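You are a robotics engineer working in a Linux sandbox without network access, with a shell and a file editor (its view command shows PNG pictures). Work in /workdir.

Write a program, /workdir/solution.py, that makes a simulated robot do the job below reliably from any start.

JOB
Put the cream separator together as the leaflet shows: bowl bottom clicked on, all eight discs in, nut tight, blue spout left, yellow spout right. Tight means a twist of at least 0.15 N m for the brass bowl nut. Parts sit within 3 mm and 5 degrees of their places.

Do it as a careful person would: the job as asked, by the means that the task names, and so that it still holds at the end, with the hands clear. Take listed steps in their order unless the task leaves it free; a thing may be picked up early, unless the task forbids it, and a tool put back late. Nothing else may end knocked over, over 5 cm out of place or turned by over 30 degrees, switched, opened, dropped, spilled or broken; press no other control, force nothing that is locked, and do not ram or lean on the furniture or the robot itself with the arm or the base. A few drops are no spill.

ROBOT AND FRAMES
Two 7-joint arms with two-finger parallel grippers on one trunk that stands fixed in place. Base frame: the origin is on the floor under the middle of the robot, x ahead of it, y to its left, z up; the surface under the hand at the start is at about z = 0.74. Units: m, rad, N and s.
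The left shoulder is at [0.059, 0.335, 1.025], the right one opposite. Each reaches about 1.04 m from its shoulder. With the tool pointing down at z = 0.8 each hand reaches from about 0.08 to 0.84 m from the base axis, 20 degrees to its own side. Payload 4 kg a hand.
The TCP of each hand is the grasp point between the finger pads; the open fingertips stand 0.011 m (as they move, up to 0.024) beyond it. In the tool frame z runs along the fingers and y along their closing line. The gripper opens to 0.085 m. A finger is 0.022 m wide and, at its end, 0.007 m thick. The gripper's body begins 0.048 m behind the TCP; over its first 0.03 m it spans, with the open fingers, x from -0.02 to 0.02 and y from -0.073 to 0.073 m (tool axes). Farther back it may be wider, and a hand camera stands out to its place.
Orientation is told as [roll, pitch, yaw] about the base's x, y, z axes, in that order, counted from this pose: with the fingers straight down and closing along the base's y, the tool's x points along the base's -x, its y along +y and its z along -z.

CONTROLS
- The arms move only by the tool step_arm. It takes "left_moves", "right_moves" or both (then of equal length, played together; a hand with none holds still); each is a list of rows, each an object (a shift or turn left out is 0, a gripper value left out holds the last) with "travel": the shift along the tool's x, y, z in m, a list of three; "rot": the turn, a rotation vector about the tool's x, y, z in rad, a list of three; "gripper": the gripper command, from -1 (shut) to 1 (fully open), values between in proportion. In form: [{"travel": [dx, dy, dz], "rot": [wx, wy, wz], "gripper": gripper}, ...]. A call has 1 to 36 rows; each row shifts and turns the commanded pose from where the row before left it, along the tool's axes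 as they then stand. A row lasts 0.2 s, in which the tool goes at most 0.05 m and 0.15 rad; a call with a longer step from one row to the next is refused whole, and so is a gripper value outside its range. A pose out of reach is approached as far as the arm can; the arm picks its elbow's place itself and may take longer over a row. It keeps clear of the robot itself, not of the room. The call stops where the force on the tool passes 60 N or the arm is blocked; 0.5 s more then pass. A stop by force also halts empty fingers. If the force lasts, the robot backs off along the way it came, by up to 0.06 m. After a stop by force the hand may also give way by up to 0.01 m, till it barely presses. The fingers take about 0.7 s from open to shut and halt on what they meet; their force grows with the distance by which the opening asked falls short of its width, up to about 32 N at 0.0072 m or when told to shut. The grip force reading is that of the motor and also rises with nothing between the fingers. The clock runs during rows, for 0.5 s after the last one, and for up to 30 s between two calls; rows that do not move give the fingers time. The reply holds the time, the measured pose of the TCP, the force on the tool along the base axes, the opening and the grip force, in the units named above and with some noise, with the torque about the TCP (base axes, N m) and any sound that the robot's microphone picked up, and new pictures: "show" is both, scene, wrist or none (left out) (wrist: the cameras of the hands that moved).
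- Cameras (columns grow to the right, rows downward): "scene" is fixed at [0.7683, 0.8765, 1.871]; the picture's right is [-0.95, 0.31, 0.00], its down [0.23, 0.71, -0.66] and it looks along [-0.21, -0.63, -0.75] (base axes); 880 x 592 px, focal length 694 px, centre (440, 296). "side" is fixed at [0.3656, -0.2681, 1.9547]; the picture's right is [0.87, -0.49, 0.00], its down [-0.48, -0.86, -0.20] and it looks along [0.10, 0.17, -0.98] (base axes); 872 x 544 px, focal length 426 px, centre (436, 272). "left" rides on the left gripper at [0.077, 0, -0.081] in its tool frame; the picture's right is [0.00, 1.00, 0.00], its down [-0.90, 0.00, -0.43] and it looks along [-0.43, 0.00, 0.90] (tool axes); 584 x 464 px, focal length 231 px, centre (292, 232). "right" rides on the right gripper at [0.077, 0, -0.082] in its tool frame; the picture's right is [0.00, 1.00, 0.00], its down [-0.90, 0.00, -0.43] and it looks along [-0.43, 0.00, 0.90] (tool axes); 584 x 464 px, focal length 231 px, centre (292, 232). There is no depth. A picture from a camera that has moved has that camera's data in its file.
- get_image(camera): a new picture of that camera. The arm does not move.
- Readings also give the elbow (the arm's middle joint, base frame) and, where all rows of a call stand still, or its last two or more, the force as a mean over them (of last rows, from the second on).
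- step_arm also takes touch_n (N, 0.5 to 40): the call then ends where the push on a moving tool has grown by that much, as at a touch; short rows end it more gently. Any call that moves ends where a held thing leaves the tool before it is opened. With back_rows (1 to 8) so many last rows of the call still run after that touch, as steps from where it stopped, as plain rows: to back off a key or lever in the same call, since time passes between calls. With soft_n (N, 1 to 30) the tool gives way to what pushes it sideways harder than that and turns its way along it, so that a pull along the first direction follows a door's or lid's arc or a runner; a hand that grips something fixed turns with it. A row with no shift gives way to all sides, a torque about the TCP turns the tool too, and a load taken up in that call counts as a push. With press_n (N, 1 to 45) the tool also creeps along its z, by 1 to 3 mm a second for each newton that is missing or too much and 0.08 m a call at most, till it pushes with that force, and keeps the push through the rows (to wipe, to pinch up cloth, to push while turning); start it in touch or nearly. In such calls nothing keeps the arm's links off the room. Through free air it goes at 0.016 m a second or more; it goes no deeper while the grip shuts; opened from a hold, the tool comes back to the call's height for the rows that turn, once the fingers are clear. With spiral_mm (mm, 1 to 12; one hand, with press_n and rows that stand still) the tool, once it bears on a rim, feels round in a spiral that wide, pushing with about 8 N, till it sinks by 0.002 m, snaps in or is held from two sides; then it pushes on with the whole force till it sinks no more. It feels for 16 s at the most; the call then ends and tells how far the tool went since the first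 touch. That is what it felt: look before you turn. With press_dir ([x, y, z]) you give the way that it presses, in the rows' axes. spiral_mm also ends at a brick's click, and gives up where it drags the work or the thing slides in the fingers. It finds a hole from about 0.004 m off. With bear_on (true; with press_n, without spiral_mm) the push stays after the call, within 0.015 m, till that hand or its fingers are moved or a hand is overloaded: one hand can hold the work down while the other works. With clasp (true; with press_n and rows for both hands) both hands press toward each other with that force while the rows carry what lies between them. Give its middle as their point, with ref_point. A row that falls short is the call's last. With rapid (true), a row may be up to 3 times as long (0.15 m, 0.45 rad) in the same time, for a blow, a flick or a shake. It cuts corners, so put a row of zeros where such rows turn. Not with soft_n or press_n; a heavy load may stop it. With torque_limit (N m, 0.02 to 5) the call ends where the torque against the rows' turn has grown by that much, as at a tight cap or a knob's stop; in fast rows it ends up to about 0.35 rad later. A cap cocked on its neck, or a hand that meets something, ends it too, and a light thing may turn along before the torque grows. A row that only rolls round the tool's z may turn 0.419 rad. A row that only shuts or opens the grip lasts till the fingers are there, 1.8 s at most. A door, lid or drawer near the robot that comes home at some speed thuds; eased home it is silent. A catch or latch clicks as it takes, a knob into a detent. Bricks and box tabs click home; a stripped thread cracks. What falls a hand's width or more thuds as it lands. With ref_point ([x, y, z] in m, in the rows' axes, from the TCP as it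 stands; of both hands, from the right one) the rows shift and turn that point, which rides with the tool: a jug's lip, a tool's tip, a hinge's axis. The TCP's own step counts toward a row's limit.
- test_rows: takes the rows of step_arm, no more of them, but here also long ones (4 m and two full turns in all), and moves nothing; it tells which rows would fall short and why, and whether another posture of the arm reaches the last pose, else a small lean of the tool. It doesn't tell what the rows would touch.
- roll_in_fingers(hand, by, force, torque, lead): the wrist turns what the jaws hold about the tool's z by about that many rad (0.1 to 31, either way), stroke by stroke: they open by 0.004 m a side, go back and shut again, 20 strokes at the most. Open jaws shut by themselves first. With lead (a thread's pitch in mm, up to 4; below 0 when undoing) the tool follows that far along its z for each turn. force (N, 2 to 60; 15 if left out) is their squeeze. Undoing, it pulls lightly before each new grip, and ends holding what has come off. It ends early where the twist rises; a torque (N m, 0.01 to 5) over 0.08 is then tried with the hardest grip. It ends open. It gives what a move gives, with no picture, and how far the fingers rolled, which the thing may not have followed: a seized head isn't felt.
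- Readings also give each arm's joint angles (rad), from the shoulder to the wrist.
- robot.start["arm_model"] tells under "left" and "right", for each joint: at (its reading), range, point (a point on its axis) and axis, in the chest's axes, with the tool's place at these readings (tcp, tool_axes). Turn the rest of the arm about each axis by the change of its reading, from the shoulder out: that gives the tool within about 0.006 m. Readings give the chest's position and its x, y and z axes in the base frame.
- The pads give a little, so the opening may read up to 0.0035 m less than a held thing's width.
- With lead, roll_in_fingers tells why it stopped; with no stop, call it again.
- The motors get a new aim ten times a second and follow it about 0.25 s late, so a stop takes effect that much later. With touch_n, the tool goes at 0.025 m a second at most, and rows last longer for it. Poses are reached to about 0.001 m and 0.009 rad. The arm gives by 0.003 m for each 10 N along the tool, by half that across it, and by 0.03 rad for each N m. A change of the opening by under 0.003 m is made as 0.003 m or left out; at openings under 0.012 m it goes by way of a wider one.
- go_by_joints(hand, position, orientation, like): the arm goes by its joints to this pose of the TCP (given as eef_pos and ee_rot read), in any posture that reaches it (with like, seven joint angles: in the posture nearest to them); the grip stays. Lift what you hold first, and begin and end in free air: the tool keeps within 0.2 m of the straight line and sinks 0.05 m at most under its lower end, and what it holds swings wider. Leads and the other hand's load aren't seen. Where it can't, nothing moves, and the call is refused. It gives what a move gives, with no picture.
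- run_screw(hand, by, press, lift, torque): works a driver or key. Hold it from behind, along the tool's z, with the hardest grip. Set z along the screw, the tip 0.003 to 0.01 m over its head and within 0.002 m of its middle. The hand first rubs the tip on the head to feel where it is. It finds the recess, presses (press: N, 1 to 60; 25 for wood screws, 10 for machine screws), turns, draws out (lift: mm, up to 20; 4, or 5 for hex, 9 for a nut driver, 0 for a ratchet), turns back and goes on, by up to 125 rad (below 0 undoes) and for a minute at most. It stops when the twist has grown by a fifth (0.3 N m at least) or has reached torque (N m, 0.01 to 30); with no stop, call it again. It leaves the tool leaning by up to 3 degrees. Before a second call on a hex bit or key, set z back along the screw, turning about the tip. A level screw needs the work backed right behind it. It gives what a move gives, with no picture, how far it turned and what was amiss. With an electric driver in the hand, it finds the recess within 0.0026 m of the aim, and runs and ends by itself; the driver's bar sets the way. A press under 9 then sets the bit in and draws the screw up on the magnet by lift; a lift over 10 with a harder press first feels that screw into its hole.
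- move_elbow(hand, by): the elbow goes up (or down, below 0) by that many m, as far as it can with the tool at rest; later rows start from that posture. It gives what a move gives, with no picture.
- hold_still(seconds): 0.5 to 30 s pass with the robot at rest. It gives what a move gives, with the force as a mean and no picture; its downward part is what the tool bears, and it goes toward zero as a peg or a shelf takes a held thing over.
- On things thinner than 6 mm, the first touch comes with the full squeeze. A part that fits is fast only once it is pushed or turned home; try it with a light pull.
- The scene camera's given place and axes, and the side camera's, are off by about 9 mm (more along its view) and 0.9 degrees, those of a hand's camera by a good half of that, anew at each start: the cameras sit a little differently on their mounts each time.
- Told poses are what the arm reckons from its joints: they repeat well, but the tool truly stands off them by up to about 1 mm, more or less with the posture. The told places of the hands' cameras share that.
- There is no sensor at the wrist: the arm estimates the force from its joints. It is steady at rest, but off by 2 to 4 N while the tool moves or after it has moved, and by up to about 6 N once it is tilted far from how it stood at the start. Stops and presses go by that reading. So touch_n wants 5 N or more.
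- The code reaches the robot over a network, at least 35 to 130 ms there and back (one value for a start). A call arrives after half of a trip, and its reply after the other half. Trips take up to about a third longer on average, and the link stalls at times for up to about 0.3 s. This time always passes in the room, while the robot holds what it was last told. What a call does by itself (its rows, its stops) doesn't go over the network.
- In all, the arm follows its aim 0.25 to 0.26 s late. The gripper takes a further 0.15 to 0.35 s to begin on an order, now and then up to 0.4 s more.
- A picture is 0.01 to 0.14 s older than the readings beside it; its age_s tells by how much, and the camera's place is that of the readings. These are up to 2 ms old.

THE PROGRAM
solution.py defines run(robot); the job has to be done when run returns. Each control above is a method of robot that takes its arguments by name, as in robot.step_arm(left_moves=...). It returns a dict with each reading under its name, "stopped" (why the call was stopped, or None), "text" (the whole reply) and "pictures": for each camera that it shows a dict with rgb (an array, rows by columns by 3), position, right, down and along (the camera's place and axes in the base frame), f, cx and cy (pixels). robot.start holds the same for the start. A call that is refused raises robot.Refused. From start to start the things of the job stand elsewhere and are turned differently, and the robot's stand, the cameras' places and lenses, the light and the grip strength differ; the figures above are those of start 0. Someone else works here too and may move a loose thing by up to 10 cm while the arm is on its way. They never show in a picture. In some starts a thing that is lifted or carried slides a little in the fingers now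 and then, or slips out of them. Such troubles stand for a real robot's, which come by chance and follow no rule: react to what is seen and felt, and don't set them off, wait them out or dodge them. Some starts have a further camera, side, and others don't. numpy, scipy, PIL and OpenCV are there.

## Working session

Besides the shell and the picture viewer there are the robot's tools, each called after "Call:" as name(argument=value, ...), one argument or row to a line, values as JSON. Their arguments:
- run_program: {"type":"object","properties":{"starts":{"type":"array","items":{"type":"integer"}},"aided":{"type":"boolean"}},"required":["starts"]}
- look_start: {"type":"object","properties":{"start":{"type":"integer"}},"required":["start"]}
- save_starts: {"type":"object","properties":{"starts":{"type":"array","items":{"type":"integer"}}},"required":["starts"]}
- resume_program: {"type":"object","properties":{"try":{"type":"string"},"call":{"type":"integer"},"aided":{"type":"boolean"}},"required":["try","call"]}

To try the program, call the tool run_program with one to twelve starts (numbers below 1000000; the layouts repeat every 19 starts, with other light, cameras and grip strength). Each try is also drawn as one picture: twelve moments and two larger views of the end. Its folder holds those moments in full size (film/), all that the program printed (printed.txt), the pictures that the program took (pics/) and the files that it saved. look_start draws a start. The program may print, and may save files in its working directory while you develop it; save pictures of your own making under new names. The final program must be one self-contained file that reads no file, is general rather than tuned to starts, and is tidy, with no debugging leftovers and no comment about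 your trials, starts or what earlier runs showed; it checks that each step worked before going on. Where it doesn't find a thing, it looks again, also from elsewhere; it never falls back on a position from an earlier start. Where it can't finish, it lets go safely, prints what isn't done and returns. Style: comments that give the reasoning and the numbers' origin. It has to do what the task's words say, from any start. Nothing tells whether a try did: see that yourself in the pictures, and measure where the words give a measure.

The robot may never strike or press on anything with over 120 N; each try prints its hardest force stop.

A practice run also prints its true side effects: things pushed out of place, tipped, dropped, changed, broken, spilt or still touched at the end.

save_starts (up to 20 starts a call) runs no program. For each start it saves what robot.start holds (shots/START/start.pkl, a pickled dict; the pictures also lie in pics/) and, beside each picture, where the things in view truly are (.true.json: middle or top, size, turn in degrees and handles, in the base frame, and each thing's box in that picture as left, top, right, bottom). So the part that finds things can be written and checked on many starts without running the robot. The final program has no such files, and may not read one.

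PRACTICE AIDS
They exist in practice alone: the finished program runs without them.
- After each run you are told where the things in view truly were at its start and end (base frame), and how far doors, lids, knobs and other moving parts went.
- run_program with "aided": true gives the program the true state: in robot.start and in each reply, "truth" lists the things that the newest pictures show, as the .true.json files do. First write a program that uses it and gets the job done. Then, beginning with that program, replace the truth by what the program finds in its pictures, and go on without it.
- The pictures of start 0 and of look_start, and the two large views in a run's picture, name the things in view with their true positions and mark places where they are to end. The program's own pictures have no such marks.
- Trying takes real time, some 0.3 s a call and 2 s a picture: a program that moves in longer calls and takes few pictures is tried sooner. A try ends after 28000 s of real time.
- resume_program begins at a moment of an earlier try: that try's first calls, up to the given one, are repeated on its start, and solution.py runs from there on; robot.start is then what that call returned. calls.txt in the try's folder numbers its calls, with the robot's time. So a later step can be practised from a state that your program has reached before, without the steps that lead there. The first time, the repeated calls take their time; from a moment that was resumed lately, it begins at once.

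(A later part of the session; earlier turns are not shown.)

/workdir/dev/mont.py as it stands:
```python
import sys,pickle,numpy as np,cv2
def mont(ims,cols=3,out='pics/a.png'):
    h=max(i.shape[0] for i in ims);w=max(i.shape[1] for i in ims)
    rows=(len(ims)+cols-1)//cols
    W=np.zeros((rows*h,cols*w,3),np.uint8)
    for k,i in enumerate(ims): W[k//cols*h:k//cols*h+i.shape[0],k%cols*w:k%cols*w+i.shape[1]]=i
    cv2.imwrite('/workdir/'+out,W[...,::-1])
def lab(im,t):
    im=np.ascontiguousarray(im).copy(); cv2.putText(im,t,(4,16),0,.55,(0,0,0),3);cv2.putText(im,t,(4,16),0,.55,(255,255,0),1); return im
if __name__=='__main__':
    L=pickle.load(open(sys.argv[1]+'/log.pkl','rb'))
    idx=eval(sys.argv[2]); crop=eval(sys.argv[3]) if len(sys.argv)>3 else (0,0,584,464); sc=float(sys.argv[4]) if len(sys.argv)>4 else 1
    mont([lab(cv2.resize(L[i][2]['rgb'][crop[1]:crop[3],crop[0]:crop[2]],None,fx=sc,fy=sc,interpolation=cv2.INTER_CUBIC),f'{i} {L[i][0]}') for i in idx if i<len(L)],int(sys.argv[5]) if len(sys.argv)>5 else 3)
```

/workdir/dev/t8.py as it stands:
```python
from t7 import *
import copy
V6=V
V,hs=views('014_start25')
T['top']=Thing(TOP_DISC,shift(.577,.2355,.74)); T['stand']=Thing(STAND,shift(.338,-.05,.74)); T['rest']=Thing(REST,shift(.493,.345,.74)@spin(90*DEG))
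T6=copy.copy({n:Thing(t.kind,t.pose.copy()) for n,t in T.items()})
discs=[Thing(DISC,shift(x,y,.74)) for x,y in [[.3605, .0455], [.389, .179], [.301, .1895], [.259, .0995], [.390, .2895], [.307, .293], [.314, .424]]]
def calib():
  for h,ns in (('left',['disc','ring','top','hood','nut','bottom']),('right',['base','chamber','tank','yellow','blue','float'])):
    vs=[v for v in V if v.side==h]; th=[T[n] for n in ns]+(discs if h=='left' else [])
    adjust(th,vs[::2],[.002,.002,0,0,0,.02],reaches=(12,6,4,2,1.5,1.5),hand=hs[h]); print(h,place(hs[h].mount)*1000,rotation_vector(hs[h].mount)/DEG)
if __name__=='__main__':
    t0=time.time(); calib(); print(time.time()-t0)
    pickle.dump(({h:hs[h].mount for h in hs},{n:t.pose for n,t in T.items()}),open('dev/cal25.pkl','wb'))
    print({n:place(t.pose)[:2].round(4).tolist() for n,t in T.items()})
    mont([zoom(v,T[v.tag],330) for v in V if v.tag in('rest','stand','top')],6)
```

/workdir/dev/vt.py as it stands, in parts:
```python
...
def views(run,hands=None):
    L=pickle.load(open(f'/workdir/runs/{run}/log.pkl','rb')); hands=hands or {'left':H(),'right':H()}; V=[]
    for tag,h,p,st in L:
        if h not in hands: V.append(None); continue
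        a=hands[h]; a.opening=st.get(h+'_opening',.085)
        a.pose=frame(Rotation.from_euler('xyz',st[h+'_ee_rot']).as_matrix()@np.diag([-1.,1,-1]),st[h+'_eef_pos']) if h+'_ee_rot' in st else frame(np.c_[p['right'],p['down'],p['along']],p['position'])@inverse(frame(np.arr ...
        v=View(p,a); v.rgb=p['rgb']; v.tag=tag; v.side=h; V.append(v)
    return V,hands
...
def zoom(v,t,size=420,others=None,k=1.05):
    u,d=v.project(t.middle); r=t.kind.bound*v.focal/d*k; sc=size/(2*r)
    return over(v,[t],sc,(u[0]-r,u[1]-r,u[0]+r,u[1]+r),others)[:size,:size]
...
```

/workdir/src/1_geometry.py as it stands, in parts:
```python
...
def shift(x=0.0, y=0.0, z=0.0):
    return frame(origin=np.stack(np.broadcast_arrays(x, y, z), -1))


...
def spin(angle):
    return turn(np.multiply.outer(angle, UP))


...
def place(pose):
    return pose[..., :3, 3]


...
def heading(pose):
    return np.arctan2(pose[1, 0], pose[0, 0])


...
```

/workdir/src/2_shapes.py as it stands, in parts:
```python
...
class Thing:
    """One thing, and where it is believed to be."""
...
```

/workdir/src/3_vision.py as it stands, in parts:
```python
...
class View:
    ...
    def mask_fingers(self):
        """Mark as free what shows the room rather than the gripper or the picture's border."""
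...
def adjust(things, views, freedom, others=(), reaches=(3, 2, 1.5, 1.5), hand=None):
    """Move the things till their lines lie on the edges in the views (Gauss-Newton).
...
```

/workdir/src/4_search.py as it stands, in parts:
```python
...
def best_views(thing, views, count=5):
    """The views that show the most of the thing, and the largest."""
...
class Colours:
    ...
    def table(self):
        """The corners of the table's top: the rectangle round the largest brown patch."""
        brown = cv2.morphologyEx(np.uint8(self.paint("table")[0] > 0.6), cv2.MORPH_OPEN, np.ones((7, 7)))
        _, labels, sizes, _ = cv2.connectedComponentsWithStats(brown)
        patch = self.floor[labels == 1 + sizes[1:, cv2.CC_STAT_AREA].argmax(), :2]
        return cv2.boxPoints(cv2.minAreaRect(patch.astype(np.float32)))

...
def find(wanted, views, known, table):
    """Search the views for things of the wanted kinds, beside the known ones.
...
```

View /workdir/pics/a.png

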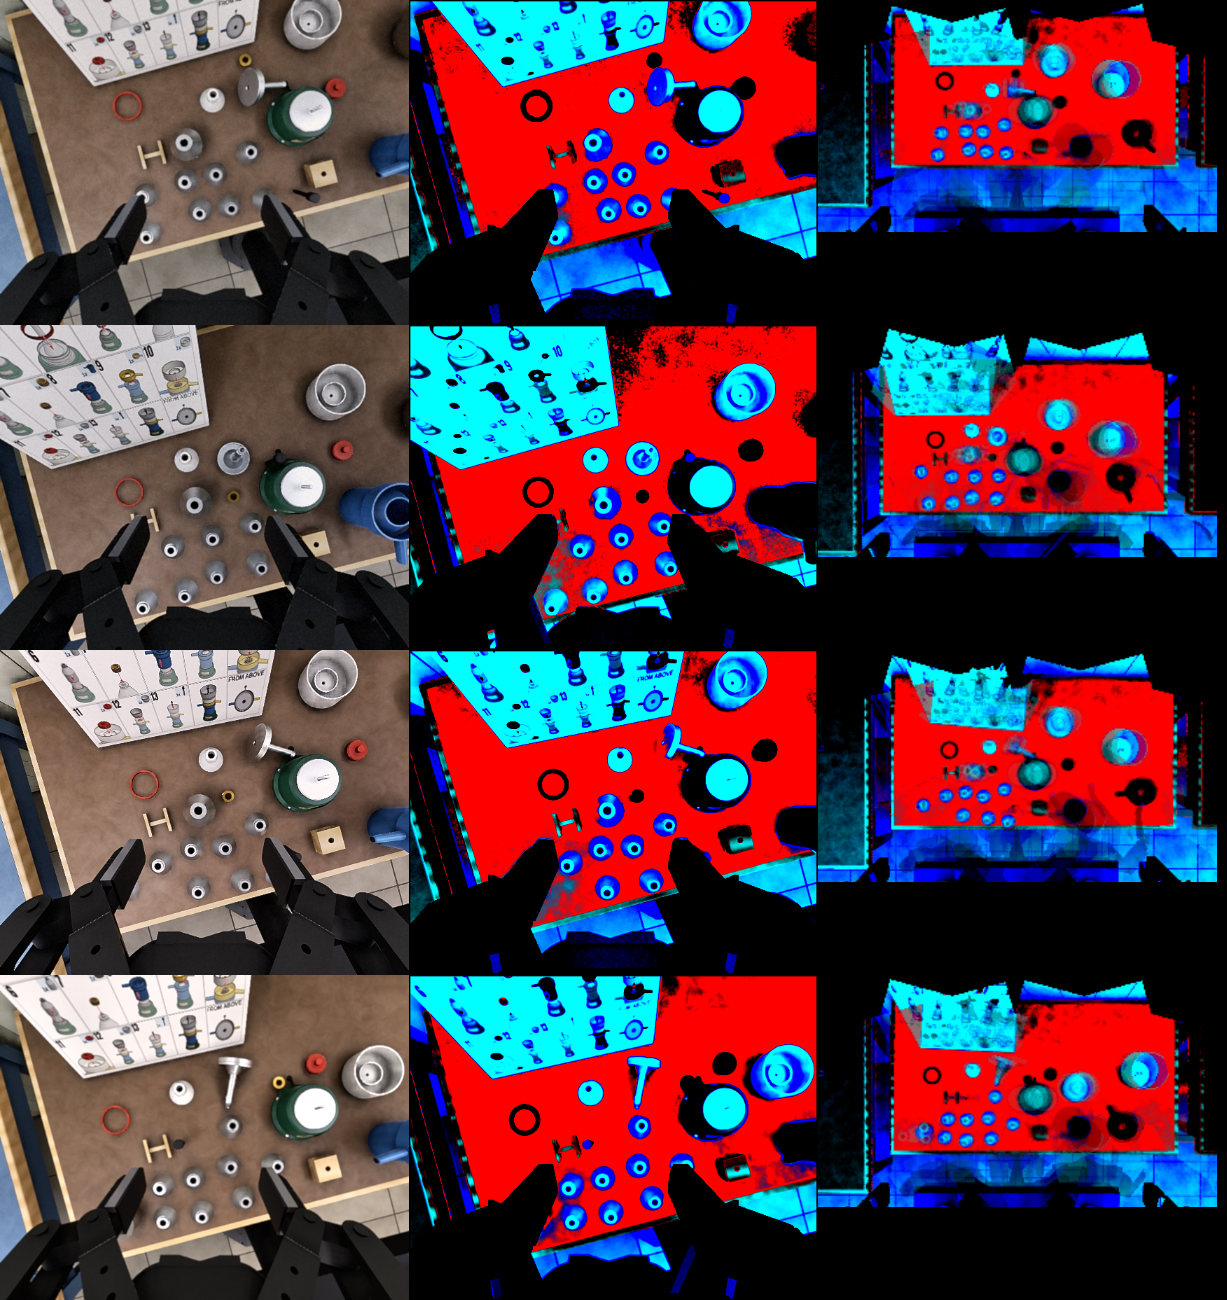

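```bash
cd /workdir && sed -i 's/cv2.MORPH_OPEN, np.ones((7, 7)))/cv2.MORPH_OPEN, np.ones((3, 3)))/' src/4_search.py && cd dev && python3 t16.py 21,23,24,28,27 && head -12 t9.py && cat > t18.py <<'E'
from vt import *
C=pickle.load(open('cal25.pkl','rb')); print(type(C),[type(c) for c in C])
E
python3 t18.py
```

```text
21 [ 0.406 -0.714] [1.066 0.552] 4.8 missing [] err 1.0
   base:67/67/10 eaflet:68/43/0  stand:76/45/22 n rest:63/63/31 bottom:60/51/28 r ring:83/52/43 disc:71/51/58 p disc:75/17/23 hood:72/49/28 nut:69/55/12  spout:70/70/6  spout:78/66/14 hamber:78/38/24 float:67/23/31 tank:72/54/40 plug:68/68/15
23 [ 0.304 -0.66 ] [0.97 0.6 ] 4.4 missing [] err 1.4
   base:64/52/6 eaflet:68/43/0  stand:68/32/17 n rest:73/73/36 bottom:70/42/30 r ring:84/48/44 disc:70/17/58 p disc:76/18/55 hood:71/48/30 nut:76/66/12  spout:76/76/15  spout:85/72/10 hamber:79/42/25 float:71/27/36 tank:75/50/37 plug:49/44/16
24 [ 0.358 -0.702] [1.012 0.552] 5.2 missing [] err 8.9
   base:63/63/7 eaflet:66/42/0  stand:71/40/9 n rest:65/65/31 bottom:45/34/29 r ring:82/50/48 disc:68/49/59 p disc:71/11/22 hood:65/43/26 nut:66/51/28  spout:65/65/11  spout:66/37/14 hamber:66/28/32 float:68/20/32 tank:50/18/32 plug:63/63/19
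28 [ 0.358 -0.708] [1.018 0.552] 4.6 missing [] err 3.6
   base:67/59/11 eaflet:71/47/0  stand:76/42/17 n rest:58/58/34 bottom:50/33/30 r ring:81/53/40 disc:71/18/56 p disc:74/17/54 hood:70/45/30 nut:80/71/20  spout:69/69/8  spout:81/61/9 hamber:77/42/34 float:71/31/28 tank:72/37/34 plug:60/60/18
27 [ 0.304 -0.708] [0.964 0.552] 5.0 missing ['wooden rest'] err 1.4
   base:63/63/31 eaflet:66/41/0  stand:79/46/13 n rest:900/900/33 bottom:57/41/29 r ring:75/58/48 disc:71/13/62 p disc:76/14/60 hood:71/49/24 nut:76/65/15  spout:68/68/8  spout:80/65/11 hamber:78/43/28 float:68/20/16 tank:69/40/34 plug:69/66/15
from t8 import *
m,P=pickle.load(open('dev/cal25.pkl','rb'))
for h in m: hs[h].mount=m[h]
for n in P: T[n].pose=P[n]
def refine(n,sets,it=5):
    t0=T[n]; S=t0.kind.solids[0]; c0=S.corners.copy(); K=len(c0)
    VV=[(v,Thing(t0.kind,TT[n].pose.copy())) for vs,TT in sets for v in vs if v is not None and v.tag==n]
    for k in range(it):
        A=np.eye(2*K+2*len(VV))*1e-9; A[:2*K,:2*K]+=np.eye(2*K)/.0007**2; b=np.zeros(len(A)); b[:2*K]=-(S.corners-c0).ravel()/.0007**2
        rel=np.zeros((K,3))
        for j,(v,t) in enumerate(VV):
            if k==0: adjust([t],[v],[.003,.003,0,0,0,.05*t.kind.keyed],reaches=(6,2,1.5))
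<class 'tuple'> [<class 'dict'>, <class 'dict'>]
```

```bash
cd /workdir/dev && cat > t18.py <<'E'
from vt import *
V,hs=views('014_start25'); m,P=pickle.load(open('cal25.pkl','rb'))
for h in m: hs[h].mount=m[h]
for v in V: v.mask_fingers()
r=Thing(REST,shift(.493,.345,.74)@spin(90*DEG)); s=Thing(STAND,shift(.338,-.05,.74)); ims=[]
for n,t in(('rest',r),('stand',s)):
    vs=[v for v in V if v.tag==n]; adjust([t],vs,[.005,.005,0,0,0,.05],reaches=(8,3,2)); print(place(t.pose),heading(t.pose)/DEG)
    ims+=[zoom(v,t,400,k=1.2) for v in vs[0:6:2]+vs[4:5]]
V,hs=views('008_start24'); M=pickle.load(open(f'/workdir/runs/008_start24/mount.pkl','rb'))
for h in hs: hs[h].mount=M[h]
K={k.name:k for k in globals().values() if isinstance(k,Kind)}
F=[Thing(K[n],p) for n,p in pickle.load(open('/workdir/runs/008_start24/found.pkl','rb'))]
for f in F:
    if f.kind in (TANK,BOTTOM): ims+=[zoom(v,f,400,k=1.3) for v in best_views(f,V[1:6]+V[10:15],4)]
mont(ims,4)
E
python3 t18.py
```

```text
[0.4925 0.3456 0.74  ] 89.99015987157442
[ 0.3375 -0.0504  0.74  ] -0.029370317784605006
```

View /workdir/pics/a.png

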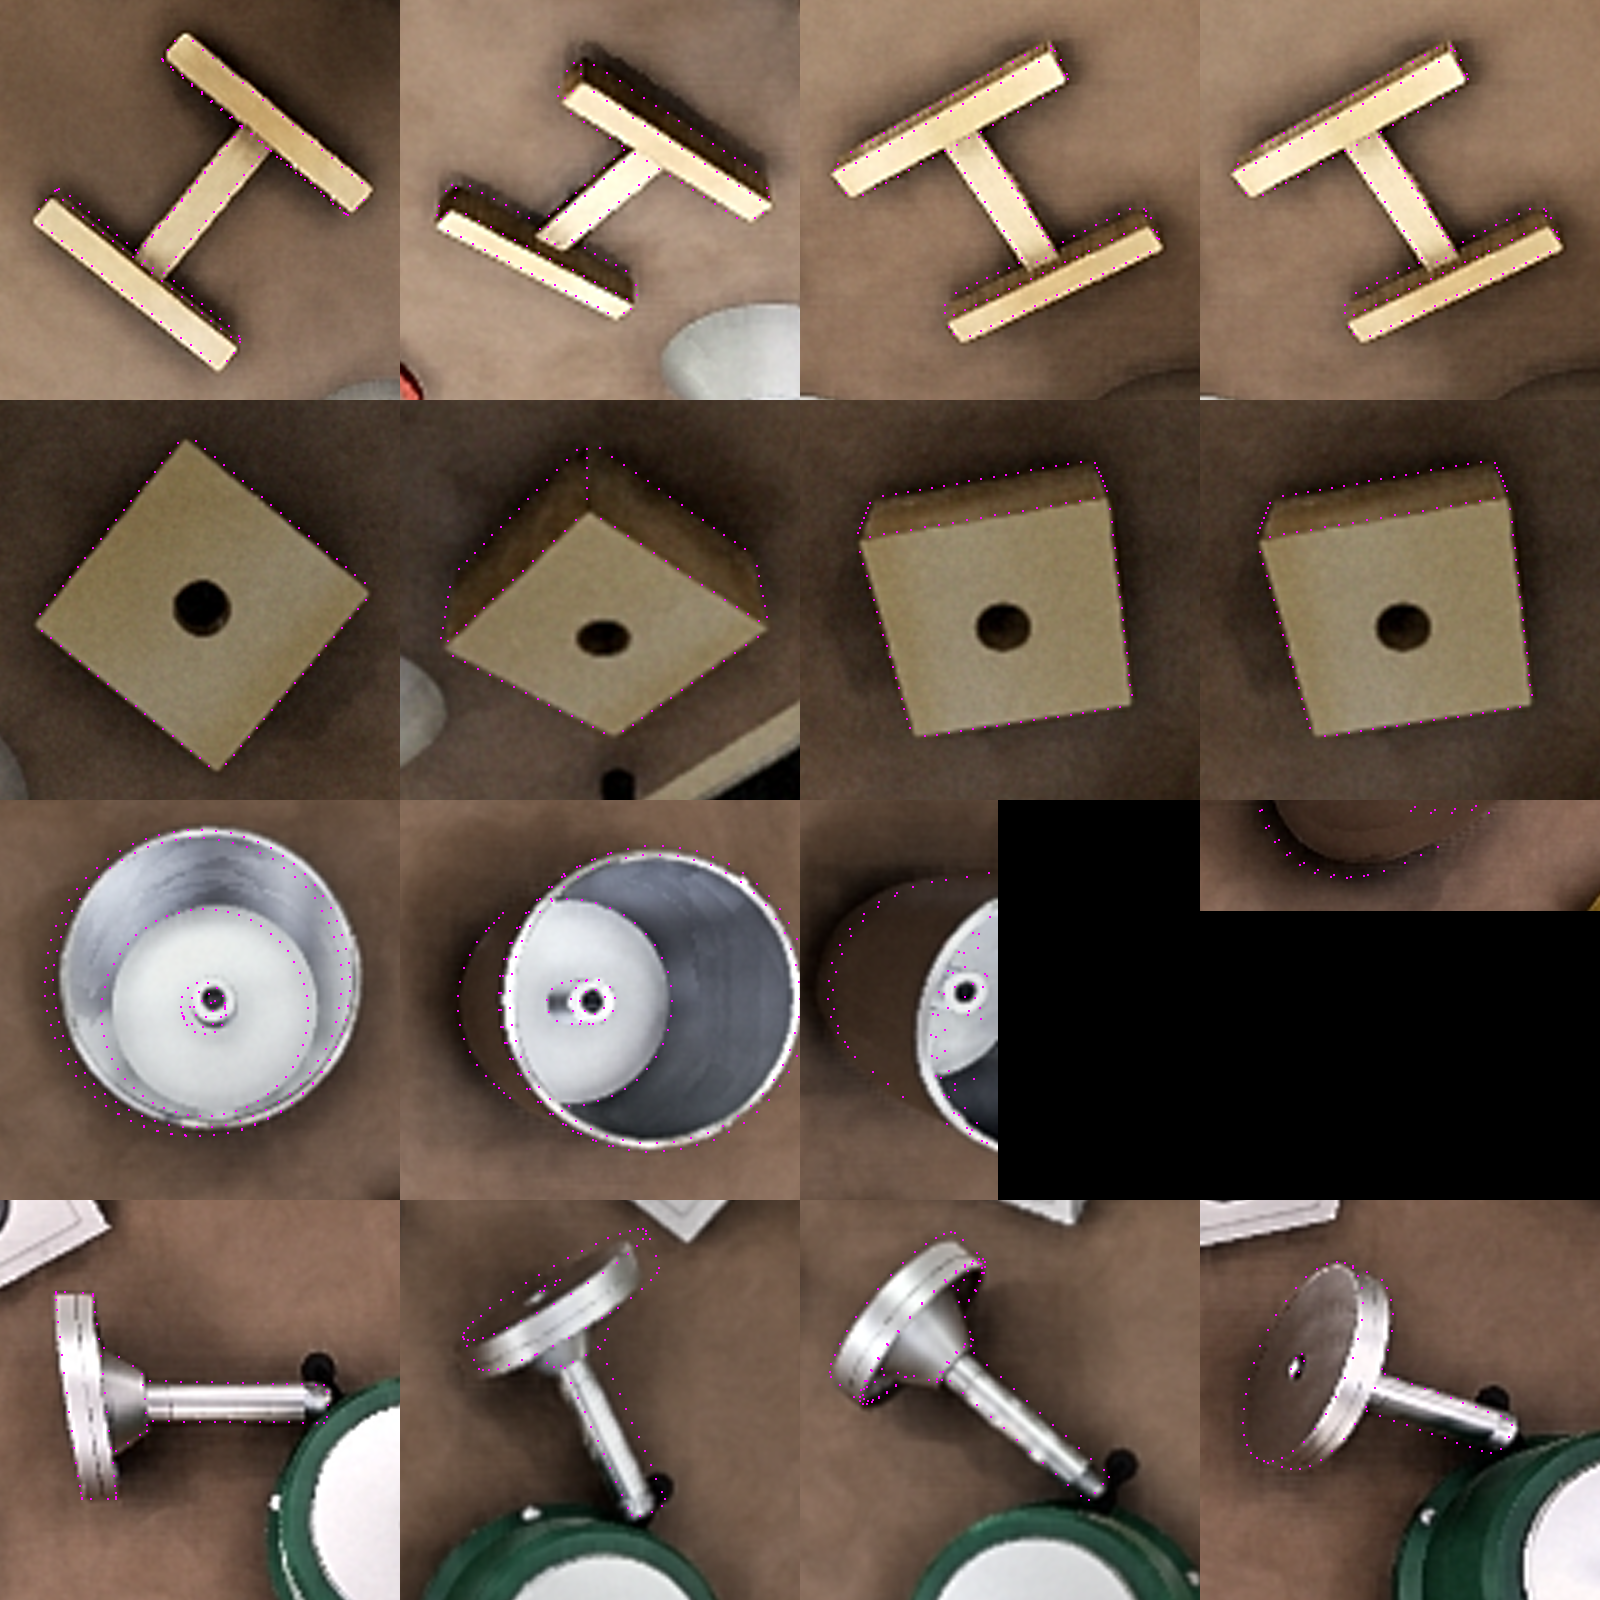

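```bash
cd /workdir
python3 - <<'E'
import pickle,numpy as np
np.set_printoptions(precision=4,suppress=True,linewidth=200)
for s in range(19):
    d=pickle.load(open(f'shots/{s}/start.pkl','rb'))
    print(s,d['chest position'],np.array(d['chest axes'])[0],d['left_eef_pos'],d['right_eef_pos'],d['left_opening'],np.array(d['arm_model']['left']['joints'][1]['point']) if 'joints' in d['arm_model']['left'] else '')
print(d.keys()); print(d['arm_model']['left'])
E
cat runs/013_start6/solution.py | sed -n '/^def run/,$p' | head -60; grep -h -o "stopped[^\n]*\|!!.*" runs/*/printed.txt | sort | uniq -c | sort -rn | head
```

```text
0 [-0.0, -0.0002, 1.0248] [ 1.     -0.0004  0.    ] [0.497, 0.2191, 1.0245] [0.5025, -0.2075, 1.0318] 0.0853 
1 [-0.0001, -0.0001, 1.0248] [ 1.     -0.0004  0.    ] [0.4883, 0.2388, 1.0481] [0.4771, -0.2606, 1.0744] 0.0853 
2 [0.0002, -0.0002, 1.0247] [ 1.     -0.0004  0.    ] [0.4181, 0.1918, 1.1203] [0.4436, -0.1217, 1.0758] 0.0851 
3 [-0.0001, 0.0002, 1.0249] [ 1.     -0.0004  0.    ] [0.471, 0.4135, 1.1136] [0.3733, -0.042, 1.1168] 0.0852 
4 [0.0001, 0.0001, 1.0248] [ 1.     -0.0004  0.    ] [0.4504, 0.3045, 1.0879] [0.3733, -0.047, 1.0572] 0.0851 
5 [0.0, 0.0, 1.0247] [ 1.     -0.0004  0.    ] [0.4721, 0.2684, 1.0595] [0.4381, -0.1396, 1.0727] 0.0853 
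6 [0.0, 0.0, 1.0248] [1. 0. 0.] [0.4527, 0.4538, 1.1167] [0.375, -0.0299, 1.0764] 0.0852 
7 [0.0, 0.0, 1.0249] [ 1.     -0.0004  0.    ] [0.465, 0.4132, 1.0872] [0.3752, -0.0221, 1.1069] 0.0852 
8 [0.0001, 0.0001, 1.0249] [ 1.     -0.0004  0.    ] [0.4963, 0.2226, 1.0398] [0.446, -0.1134, 1.0864] 0.085 
9 [-0.0001, 0.0001, 1.0247] [ 1.     -0.0004  0.    ] [0.5002, 0.3791, 1.0384] [0.4542, -0.0728, 1.0929] 0.0852 
10 [-0.0001, 0.0, 1.0249] [ 1.     -0.0004  0.    ] [0.4018, 0.5002, 1.1066] [0.3762, -0.0051, 1.1202] 0.0853 
11 [-0.0002, 0.0001, 1.0247] [ 1.     -0.0004  0.    ] [0.5182, 0.4014, 1.0391] [0.3737, -0.0448, 1.0583] 0.0851 
12 [-0.0, -0.0002, 1.0248] [ 1.     -0.0004  0.    ] [0.4941, 0.2275, 1.0349] [0.4419, -0.1264, 1.0393] 0.0851 
13 [0.0, -0.0001, 1.0249] [ 1.     -0.0004  0.    ] [0.4717, 0.2695, 1.0855] [0.3744, -0.0327, 1.113] 0.0851 
14 [-0.0003, -0.0002, 1.0246] [ 1.     -0.0004  0.    ] [0.4251, 0.1751, 1.1041] [0.5159, -0.1715, 1.0266] 0.0853 
15 [-0.0001, -0.0001, 1.0248] [ 1.     -0.0004  0.    ] [0.4641, 0.2829, 1.0763] [0.5376, -0.0817, 1.0226] 0.0853 
16 [-0.0, -0.0, 1.0247] [1. 0. 0.] [0.3912, 0.2419, 1.1215] [0.3726, -0.0532, 1.0429] 0.0851 
17 [-0.0001, -0.0, 1.0246] [ 1.     -0.0004  0.    ] [0.4798, 0.4043, 1.0478] [0.3739, -0.0405, 1.0937] 0.0851 
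18 [0.0002, 0.0, 1.0249] [ 1.     -0.0004  0.    ] [0.4989, 0.4535, 1.0536] [0.4465, -0.1088, 1.1132] 0.0853 
dict_keys(['stopped', 'text', 't', 'left_eef_pos', 'left_ee_rot', 'left_wrist_force', 'left_moment', 'left_opening', 'left_finger_force', 'left_joint angles', 'left_elbow', 'right_eef_pos', 'right_ee_rot', 'right_wrist_force', 'right_moment', 'right_opening', 'right_finger_force', 'right_joint angles', 'right_elbow', 'chest position', 'chest axes', 'pictures', 'arm_model'])
{'at': [0.3625, 0.47281, 1.02782, 1.4207, -0.40387, 1.47027, -2.48657], 'range': [[-3.05433, 3.05433], [-2.19911, 2.19911], [-3.05433, 3.05433], [0.03491, 2.53073], [-3.05433, 3.05433], [-2.04204, 2.04204], [-3.05433, 3.05433]], 'point': [[0.06, 0.33, -0.1284], [0.0619, 0.335, 0.0], [0.1538, 0.307, 0.1873], [0.2467, 0.2682, 0.3721], [0.4146, 0.3898, 0.3489], [0.4983, 0.4538, 0.3383], [0.4986, 0.4536, 0.1709]], 'axis': [[0.0, 0.0, -1.0], [0.3546, 0.935, 0.0], [0.4259, -0.1615, 0.8903], [-0.5295, 0.7534, 0.39], [0.7891, 0.6061, -0.0995], [-0.6092, 0.793, -0.0011], [0.0014, -0.0003, -1.0]], 'slides': [False, False, False, False, False, False, False], 'tcp': [0.4988, 0.4536, 0.0288], 'tool_axes': [[-1.0, -0.0001, -0.0014], [-0.0001, 1.0, -0.0003], [0.0014, -0.0003, -1.0]]}
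def run(robot):
    g = Rig(robot); L, R = g.left, g.right
    C=np.array([.4885,-.0312])
    def T(n,cam='right'):
        r=robot.get_image(camera=cam)
        for t in r['truth']:
            if n in t['name']: print('   ',{k:v for k,v in t.items() if k not in('box','size','name')}); return t
    off=R.p-np.r_[.587,-.447,.74]
    R.by([0,0,.25]); R.go((np.r_[C,.99]+off,Rg)); R.shot('tank held'); L.shot('tank held'); t=T('tank'); R.say()
    c=np.array(t['centre']); a=D(t['tilt'])
    Z=turn([a,0,0]); R.go((c+Z@(R.p-c),Z@Rg)); t=T('tank')
    if t['tilt']>D(1) and t['tilt']>np.degrees(a):
        Z=turn([-2*a,0,0]); R.go((c+Z@(R.p-c),Z@R.aim_R)); t=T('tank')
    R.by(np.r_[C-t['centre'][:2],0]); t=T('tank'); R.by([0,0,-.06],touch_n=8); R.say('touch'); T('tank'); L.shot('touch')
    R.grip(.015); R.by([0,0,.06]); tk=T('tank'); L.shot('done'); T('chamber','left')
    off=pick(R,'plug',[.2716,.0198],.08,.022,.016,.04,Rg,1.14)
    R.go((np.r_[C,1.04]+off,Rg),(np.r_[C,.99]+off,Rg)); t=T('plug'); R.by(np.r_[np.array(tk['centre'][:2])-t['centre'][:2],0]); T('plug'); R.shot('over')
    R.by([0,0,-.06],touch_n=6); R.say('touch'); T('plug'); R.shot('touch')
    for f in (10,20,30): R.send([{}]*5,press_n=f); R.say(f'press {f}'); T('plug')
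    R.grip(.04); R.by([0,0,.05]); T('plug'); T('tank'); R.shot('end'); L.shot('end')
     36 stopped i
      7 !! stopped in row 2 (left hand): the force on the tool changed by as much as was asked; the commanded pose now lies on the row's line, as far along as the tool got []
      5 !! stopped in row 1 (right hand): the force on the tool changed by as much as was asked; the commanded pose now lies on the row's line, as far along as the tool got []
      5 !! stopped in row 1 (left hand): the force on the tool changed by as much as was asked; the commanded pose now lies on the row's line, as far along as the tool got []
      4 stopped': No
      4 !! stopped in row 3 (left hand): the force on the tool changed by as much as was asked; the commanded pose now lies on the row's line, as far along as the tool got []
      2 stopped: the twist at the wrist rose to the torque asked for']
      2 stopped', 'text', 't', 'chest positio
      2 !! stopped in row 2 (left hand): it sank and bears again, or is held from two sides; the commanded pose is now the measured one []
      2 !! stopped in row 1 (left hand): the arm was blocked (arm near the robot's body); the commanded pose is now the measured one []
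```

```bash
cd /workdir && cat dev/exp.py; for r in 011 012; do sed -n '/^def run/,$p' runs/${r}_start6/solution.py | head -30; done; grep -i -B1 -A2 "roll\|nut" runs/011_start6/printed.txt | cut -c1-420 | head -40; grep -i "ring\|snap\|press" runs/009_start6/printed.txt | cut -c1-330 | head -20
```

```text
import cv2
D = np.radians
C = np.array([.4882, -.0309]); Rg = hand_axes(D(180))
def pick(A, name, c, top, wid, depth, opn, Rg, h=1.04):
    p = np.r_[c, .74 + top - depth + ext(wid)]
    A.go((np.r_[A.p[:2], h], A.R), (np.r_[p[:2], h], Rg), (p + [0, 0, .05], Rg), width=opn)
    A.go((p, Rg), touch_n=8); A.grip(0); A.say(name + ' shut')
    off = A.p - np.r_[c, .74]
    A.go((np.r_[p[:2], h], Rg))
    return off
def run(robot):
    g = Rig(robot); L, R = g.left, g.right
    C=np.array([.488,-.0305])
    L.by([0,0,-.002])
    for k in range(2):
        r=robot.roll_in_fingers(hand='left',by=25,force=15,torque=.3,lead=1.5); g.state=r; L.say(f'roll'); print([k for k in r if 'left' not in k and 'right' not in k],r['stopped']); R.shot('roll'); L.shot('roll')
    L.aim_p,L.aim_R=L.p,L.R
    L.by([0,0,.1]); L.jump([.33,.45,1.1],Rg); L.go(look_pose(np.r_[C, .93], .26, 15, -70))
    R.go((R.p+[0,0,.2],R.R)); R.jump([.4,-.35,1.1],Rg)
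    def wall(name,c,yaw,yaw1,r,top,z,az,depth=.016):
        Rp=hand_axes(D(az)); p=np.r_[c,.74+top-depth+.0243]+Rp[:,1]*r
        R.go((np.r_[R.p[:2],1.08],R.R),(np.r_[p[:2],1.08],Rp),(p+[0,0,.04],Rp),width=.022); R.go((p,Rp)); R.grip(0); R.say(name+' shut')
        off=R.p-np.r_[c,.74]; Z=turn(UP*D(yaw1-yaw)); h=max(.94,z+.05)
        R.go((np.r_[c,h]+off,Rp),(np.r_[C,h]+Z@off,Z@Rp)); R.shot(name+' over'); L.shot(name+' over')
        R.go((np.r_[C,z-.02]+Z@off,Z@Rp),touch_n=8); R.say(f'{name} touch {(R.p-Z@off-np.r_[C,.74]).round(4)}'); L.shot(name+' touch')
        R.grip(.015); R.by([0,0,.06]); R.shot(name+' done'); L.shot(name+' done')
    wall('blue',[.3739,-.2185],250,90,-.0568,.092,.80,250)
    wall('yellow',[.3813,-.5276],76,-90,-.0568,.032,.887,256)
    wall('chamber',[.6137,-.2072],0,0,.0568,.04,.914,180)
    off=pick(R,'float',[.674,-.0503],.021,.016,.008,.03,Rg,1.05)
    R.go((np.r_[C,.98]+off,Rg)); R.go((np.r_[C,.90]+off,Rg),touch_n=8); R.say(f'float touch {(R.p-off-np.r_[C,.74]).round(4)}'); R.grip(.03); R.by([0,0,.07]); R.shot('float')
    wall('tank',[.587,-.447],0,0,.070,.066,.95,180,.02)
    off=pick(R,'plug',[.2706,.0198],.078,.022,.016,.04,Rg,1.14)
    R.go((np.r_[C,1.04]+off,Rg),(np.r_[C,.99]+off,Rg)); R.shot('plug over'); R.go((np.r_[C,.93]+off,Rg),touch_n=8); R.say(f'plug touch {(R.p-off-np.r_[C,.74]).round(4)}'); R.shot('plug')
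    R.send([{}]*2,press_n=10,spiral_mm=4);R.say(f'plug spiral {(R.p-off-np.r_[C,.74]).round(4)}'); R.shot('plug')
    R.grip(.04); R.by([0,0,.05]); R.shot('end'); L.shot('end')
def run(robot):
    g = Rig(robot); L, R = g.left, g.right
    def m(t):
        r=L.send([{}]*4); print(t,r['left_moment'],r['left_ee_rot'],r['left_joint angles'][6],[x for x in r['text'].split('\n') if 'heard' in x])
    m('open'); L.grip(0); m('shut')
    for k in range(12):
        r=L.send([{'rot':[0,0,.02]}]+[{}]*4); print(k,r['left_moment'],r['left_ee_rot'][2],[x for x in r['text'].split('\n') if 'heard' in x])
    L.grip(.045); m('open')
    for t in (.5,.8,1.2):
        r=robot.roll_in_fingers(hand='left',by=3,force=15,torque=t,lead=1.5); g.state=r; L.say(f'roll {t}')
roll t 488.4 [0.4872, -0.0309, 0.937] [-0.011, -0.018, 2.208] F [-1.1, 0.4, -0.7] M [-0.03, -0.11, 0.03] op 0.0449 0.1 ['fingers rolled: 13.265', 'strokes: 5']
['stopped', 'text', 't', 'chest position', 'chest axes', 'fingers rolled', 'strokes', 'truth', 'pictures'] None
roll t 514.3 [0.4871, -0.0312, 0.9376] [-0.003, 0.014, -1.826] F [0.7, -1.7, 1.3] M [0.38, 0.04, -0.1] op 0.0449 0.1 ['fingers rolled: 1.658', 'strokes: 3', 'stopped: the twist at the wrist rose to the torque asked for']
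['stopped', 'text', 't', 'chest position', 'chest axes', 'fingers rolled', 'strokes', 'truth', 'pictures'] the twist at the wrist rose to the torque asked for
blue shut t 544.6 [0.3204, -0.1986, 0.8408] [-0.002, 0.0, -1.92] F [1.3, 0.3, 0.3] M [-0.06, 0.04, 0.22] op 0.0041 35.4 []
blue touch [0.0001 0.0001 0.0599] t 557.0 [0.5452, -0.0308, 0.9007] [-0.001, 0.002, 1.573] F [0.1, 0.8, -0.3] M [-0.01, -0.05, 0.19] op 0.0041 35.1 ['stopped in row 4 (right hand): TOUCH']
press 15 t 35.4 [0.4891, -0.0315, 0.9418] [0.005, 0.004, 3.14] F [-3.2, 2.9, 14.8] M [-0.08, -0.08, 0.07] op 0.0 28.3 []
press 25 t 37.1 [0.4887, -0.0313, 0.9407] [0.007, 0.007, 3.14] F [-3.6, 4.7, 25.7] M [0.07, 0.25, -0.07] op 0.0 28.9 ['heard: snap']
press 35 t 38.9 [0.4887, -0.0313, 0.9407] [0.009, 0.008, 3.14] F [-5.8, 6.9, 34.7] M [0.13, 0.36, -0.09] op 0.0 28.5 []
press 45 t 40.7 [0.4886, -0.0312, 0.9407] [0.011, 0.011, 3.14] F [-8.3, 9.5, 45.2] M [0.19, 0.47, -0.08] op 0.0 29.1 []
ring shut t 53.7 [0.4962, 0.4433, 0.7675] [-0.005, 0.784, 3.138] F [-0.6, 0.8, -1.4] M [-0.12, -0.14, 0.09] op 0.0041 35.2 []
ring low t 64.9 [0.4575, -0.0511, 0.8865] [-0.002, 0.785, 2.445] F [-1.0, 1.4, 1.0] M [-0.08, -0.02, 0.0] op 0.0041 35.1 []
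ring touch [ 0.48737801 -0.03146036  0.8175    ] t 67.7 [0.4568, -0.0511, 0.845] [0.0, 0.789, 2.447] F [-2.0, 2.0, 2.2] M [-0.2, -0.19, 0.07] op 0.0041 34.9 [TOUCH]
```

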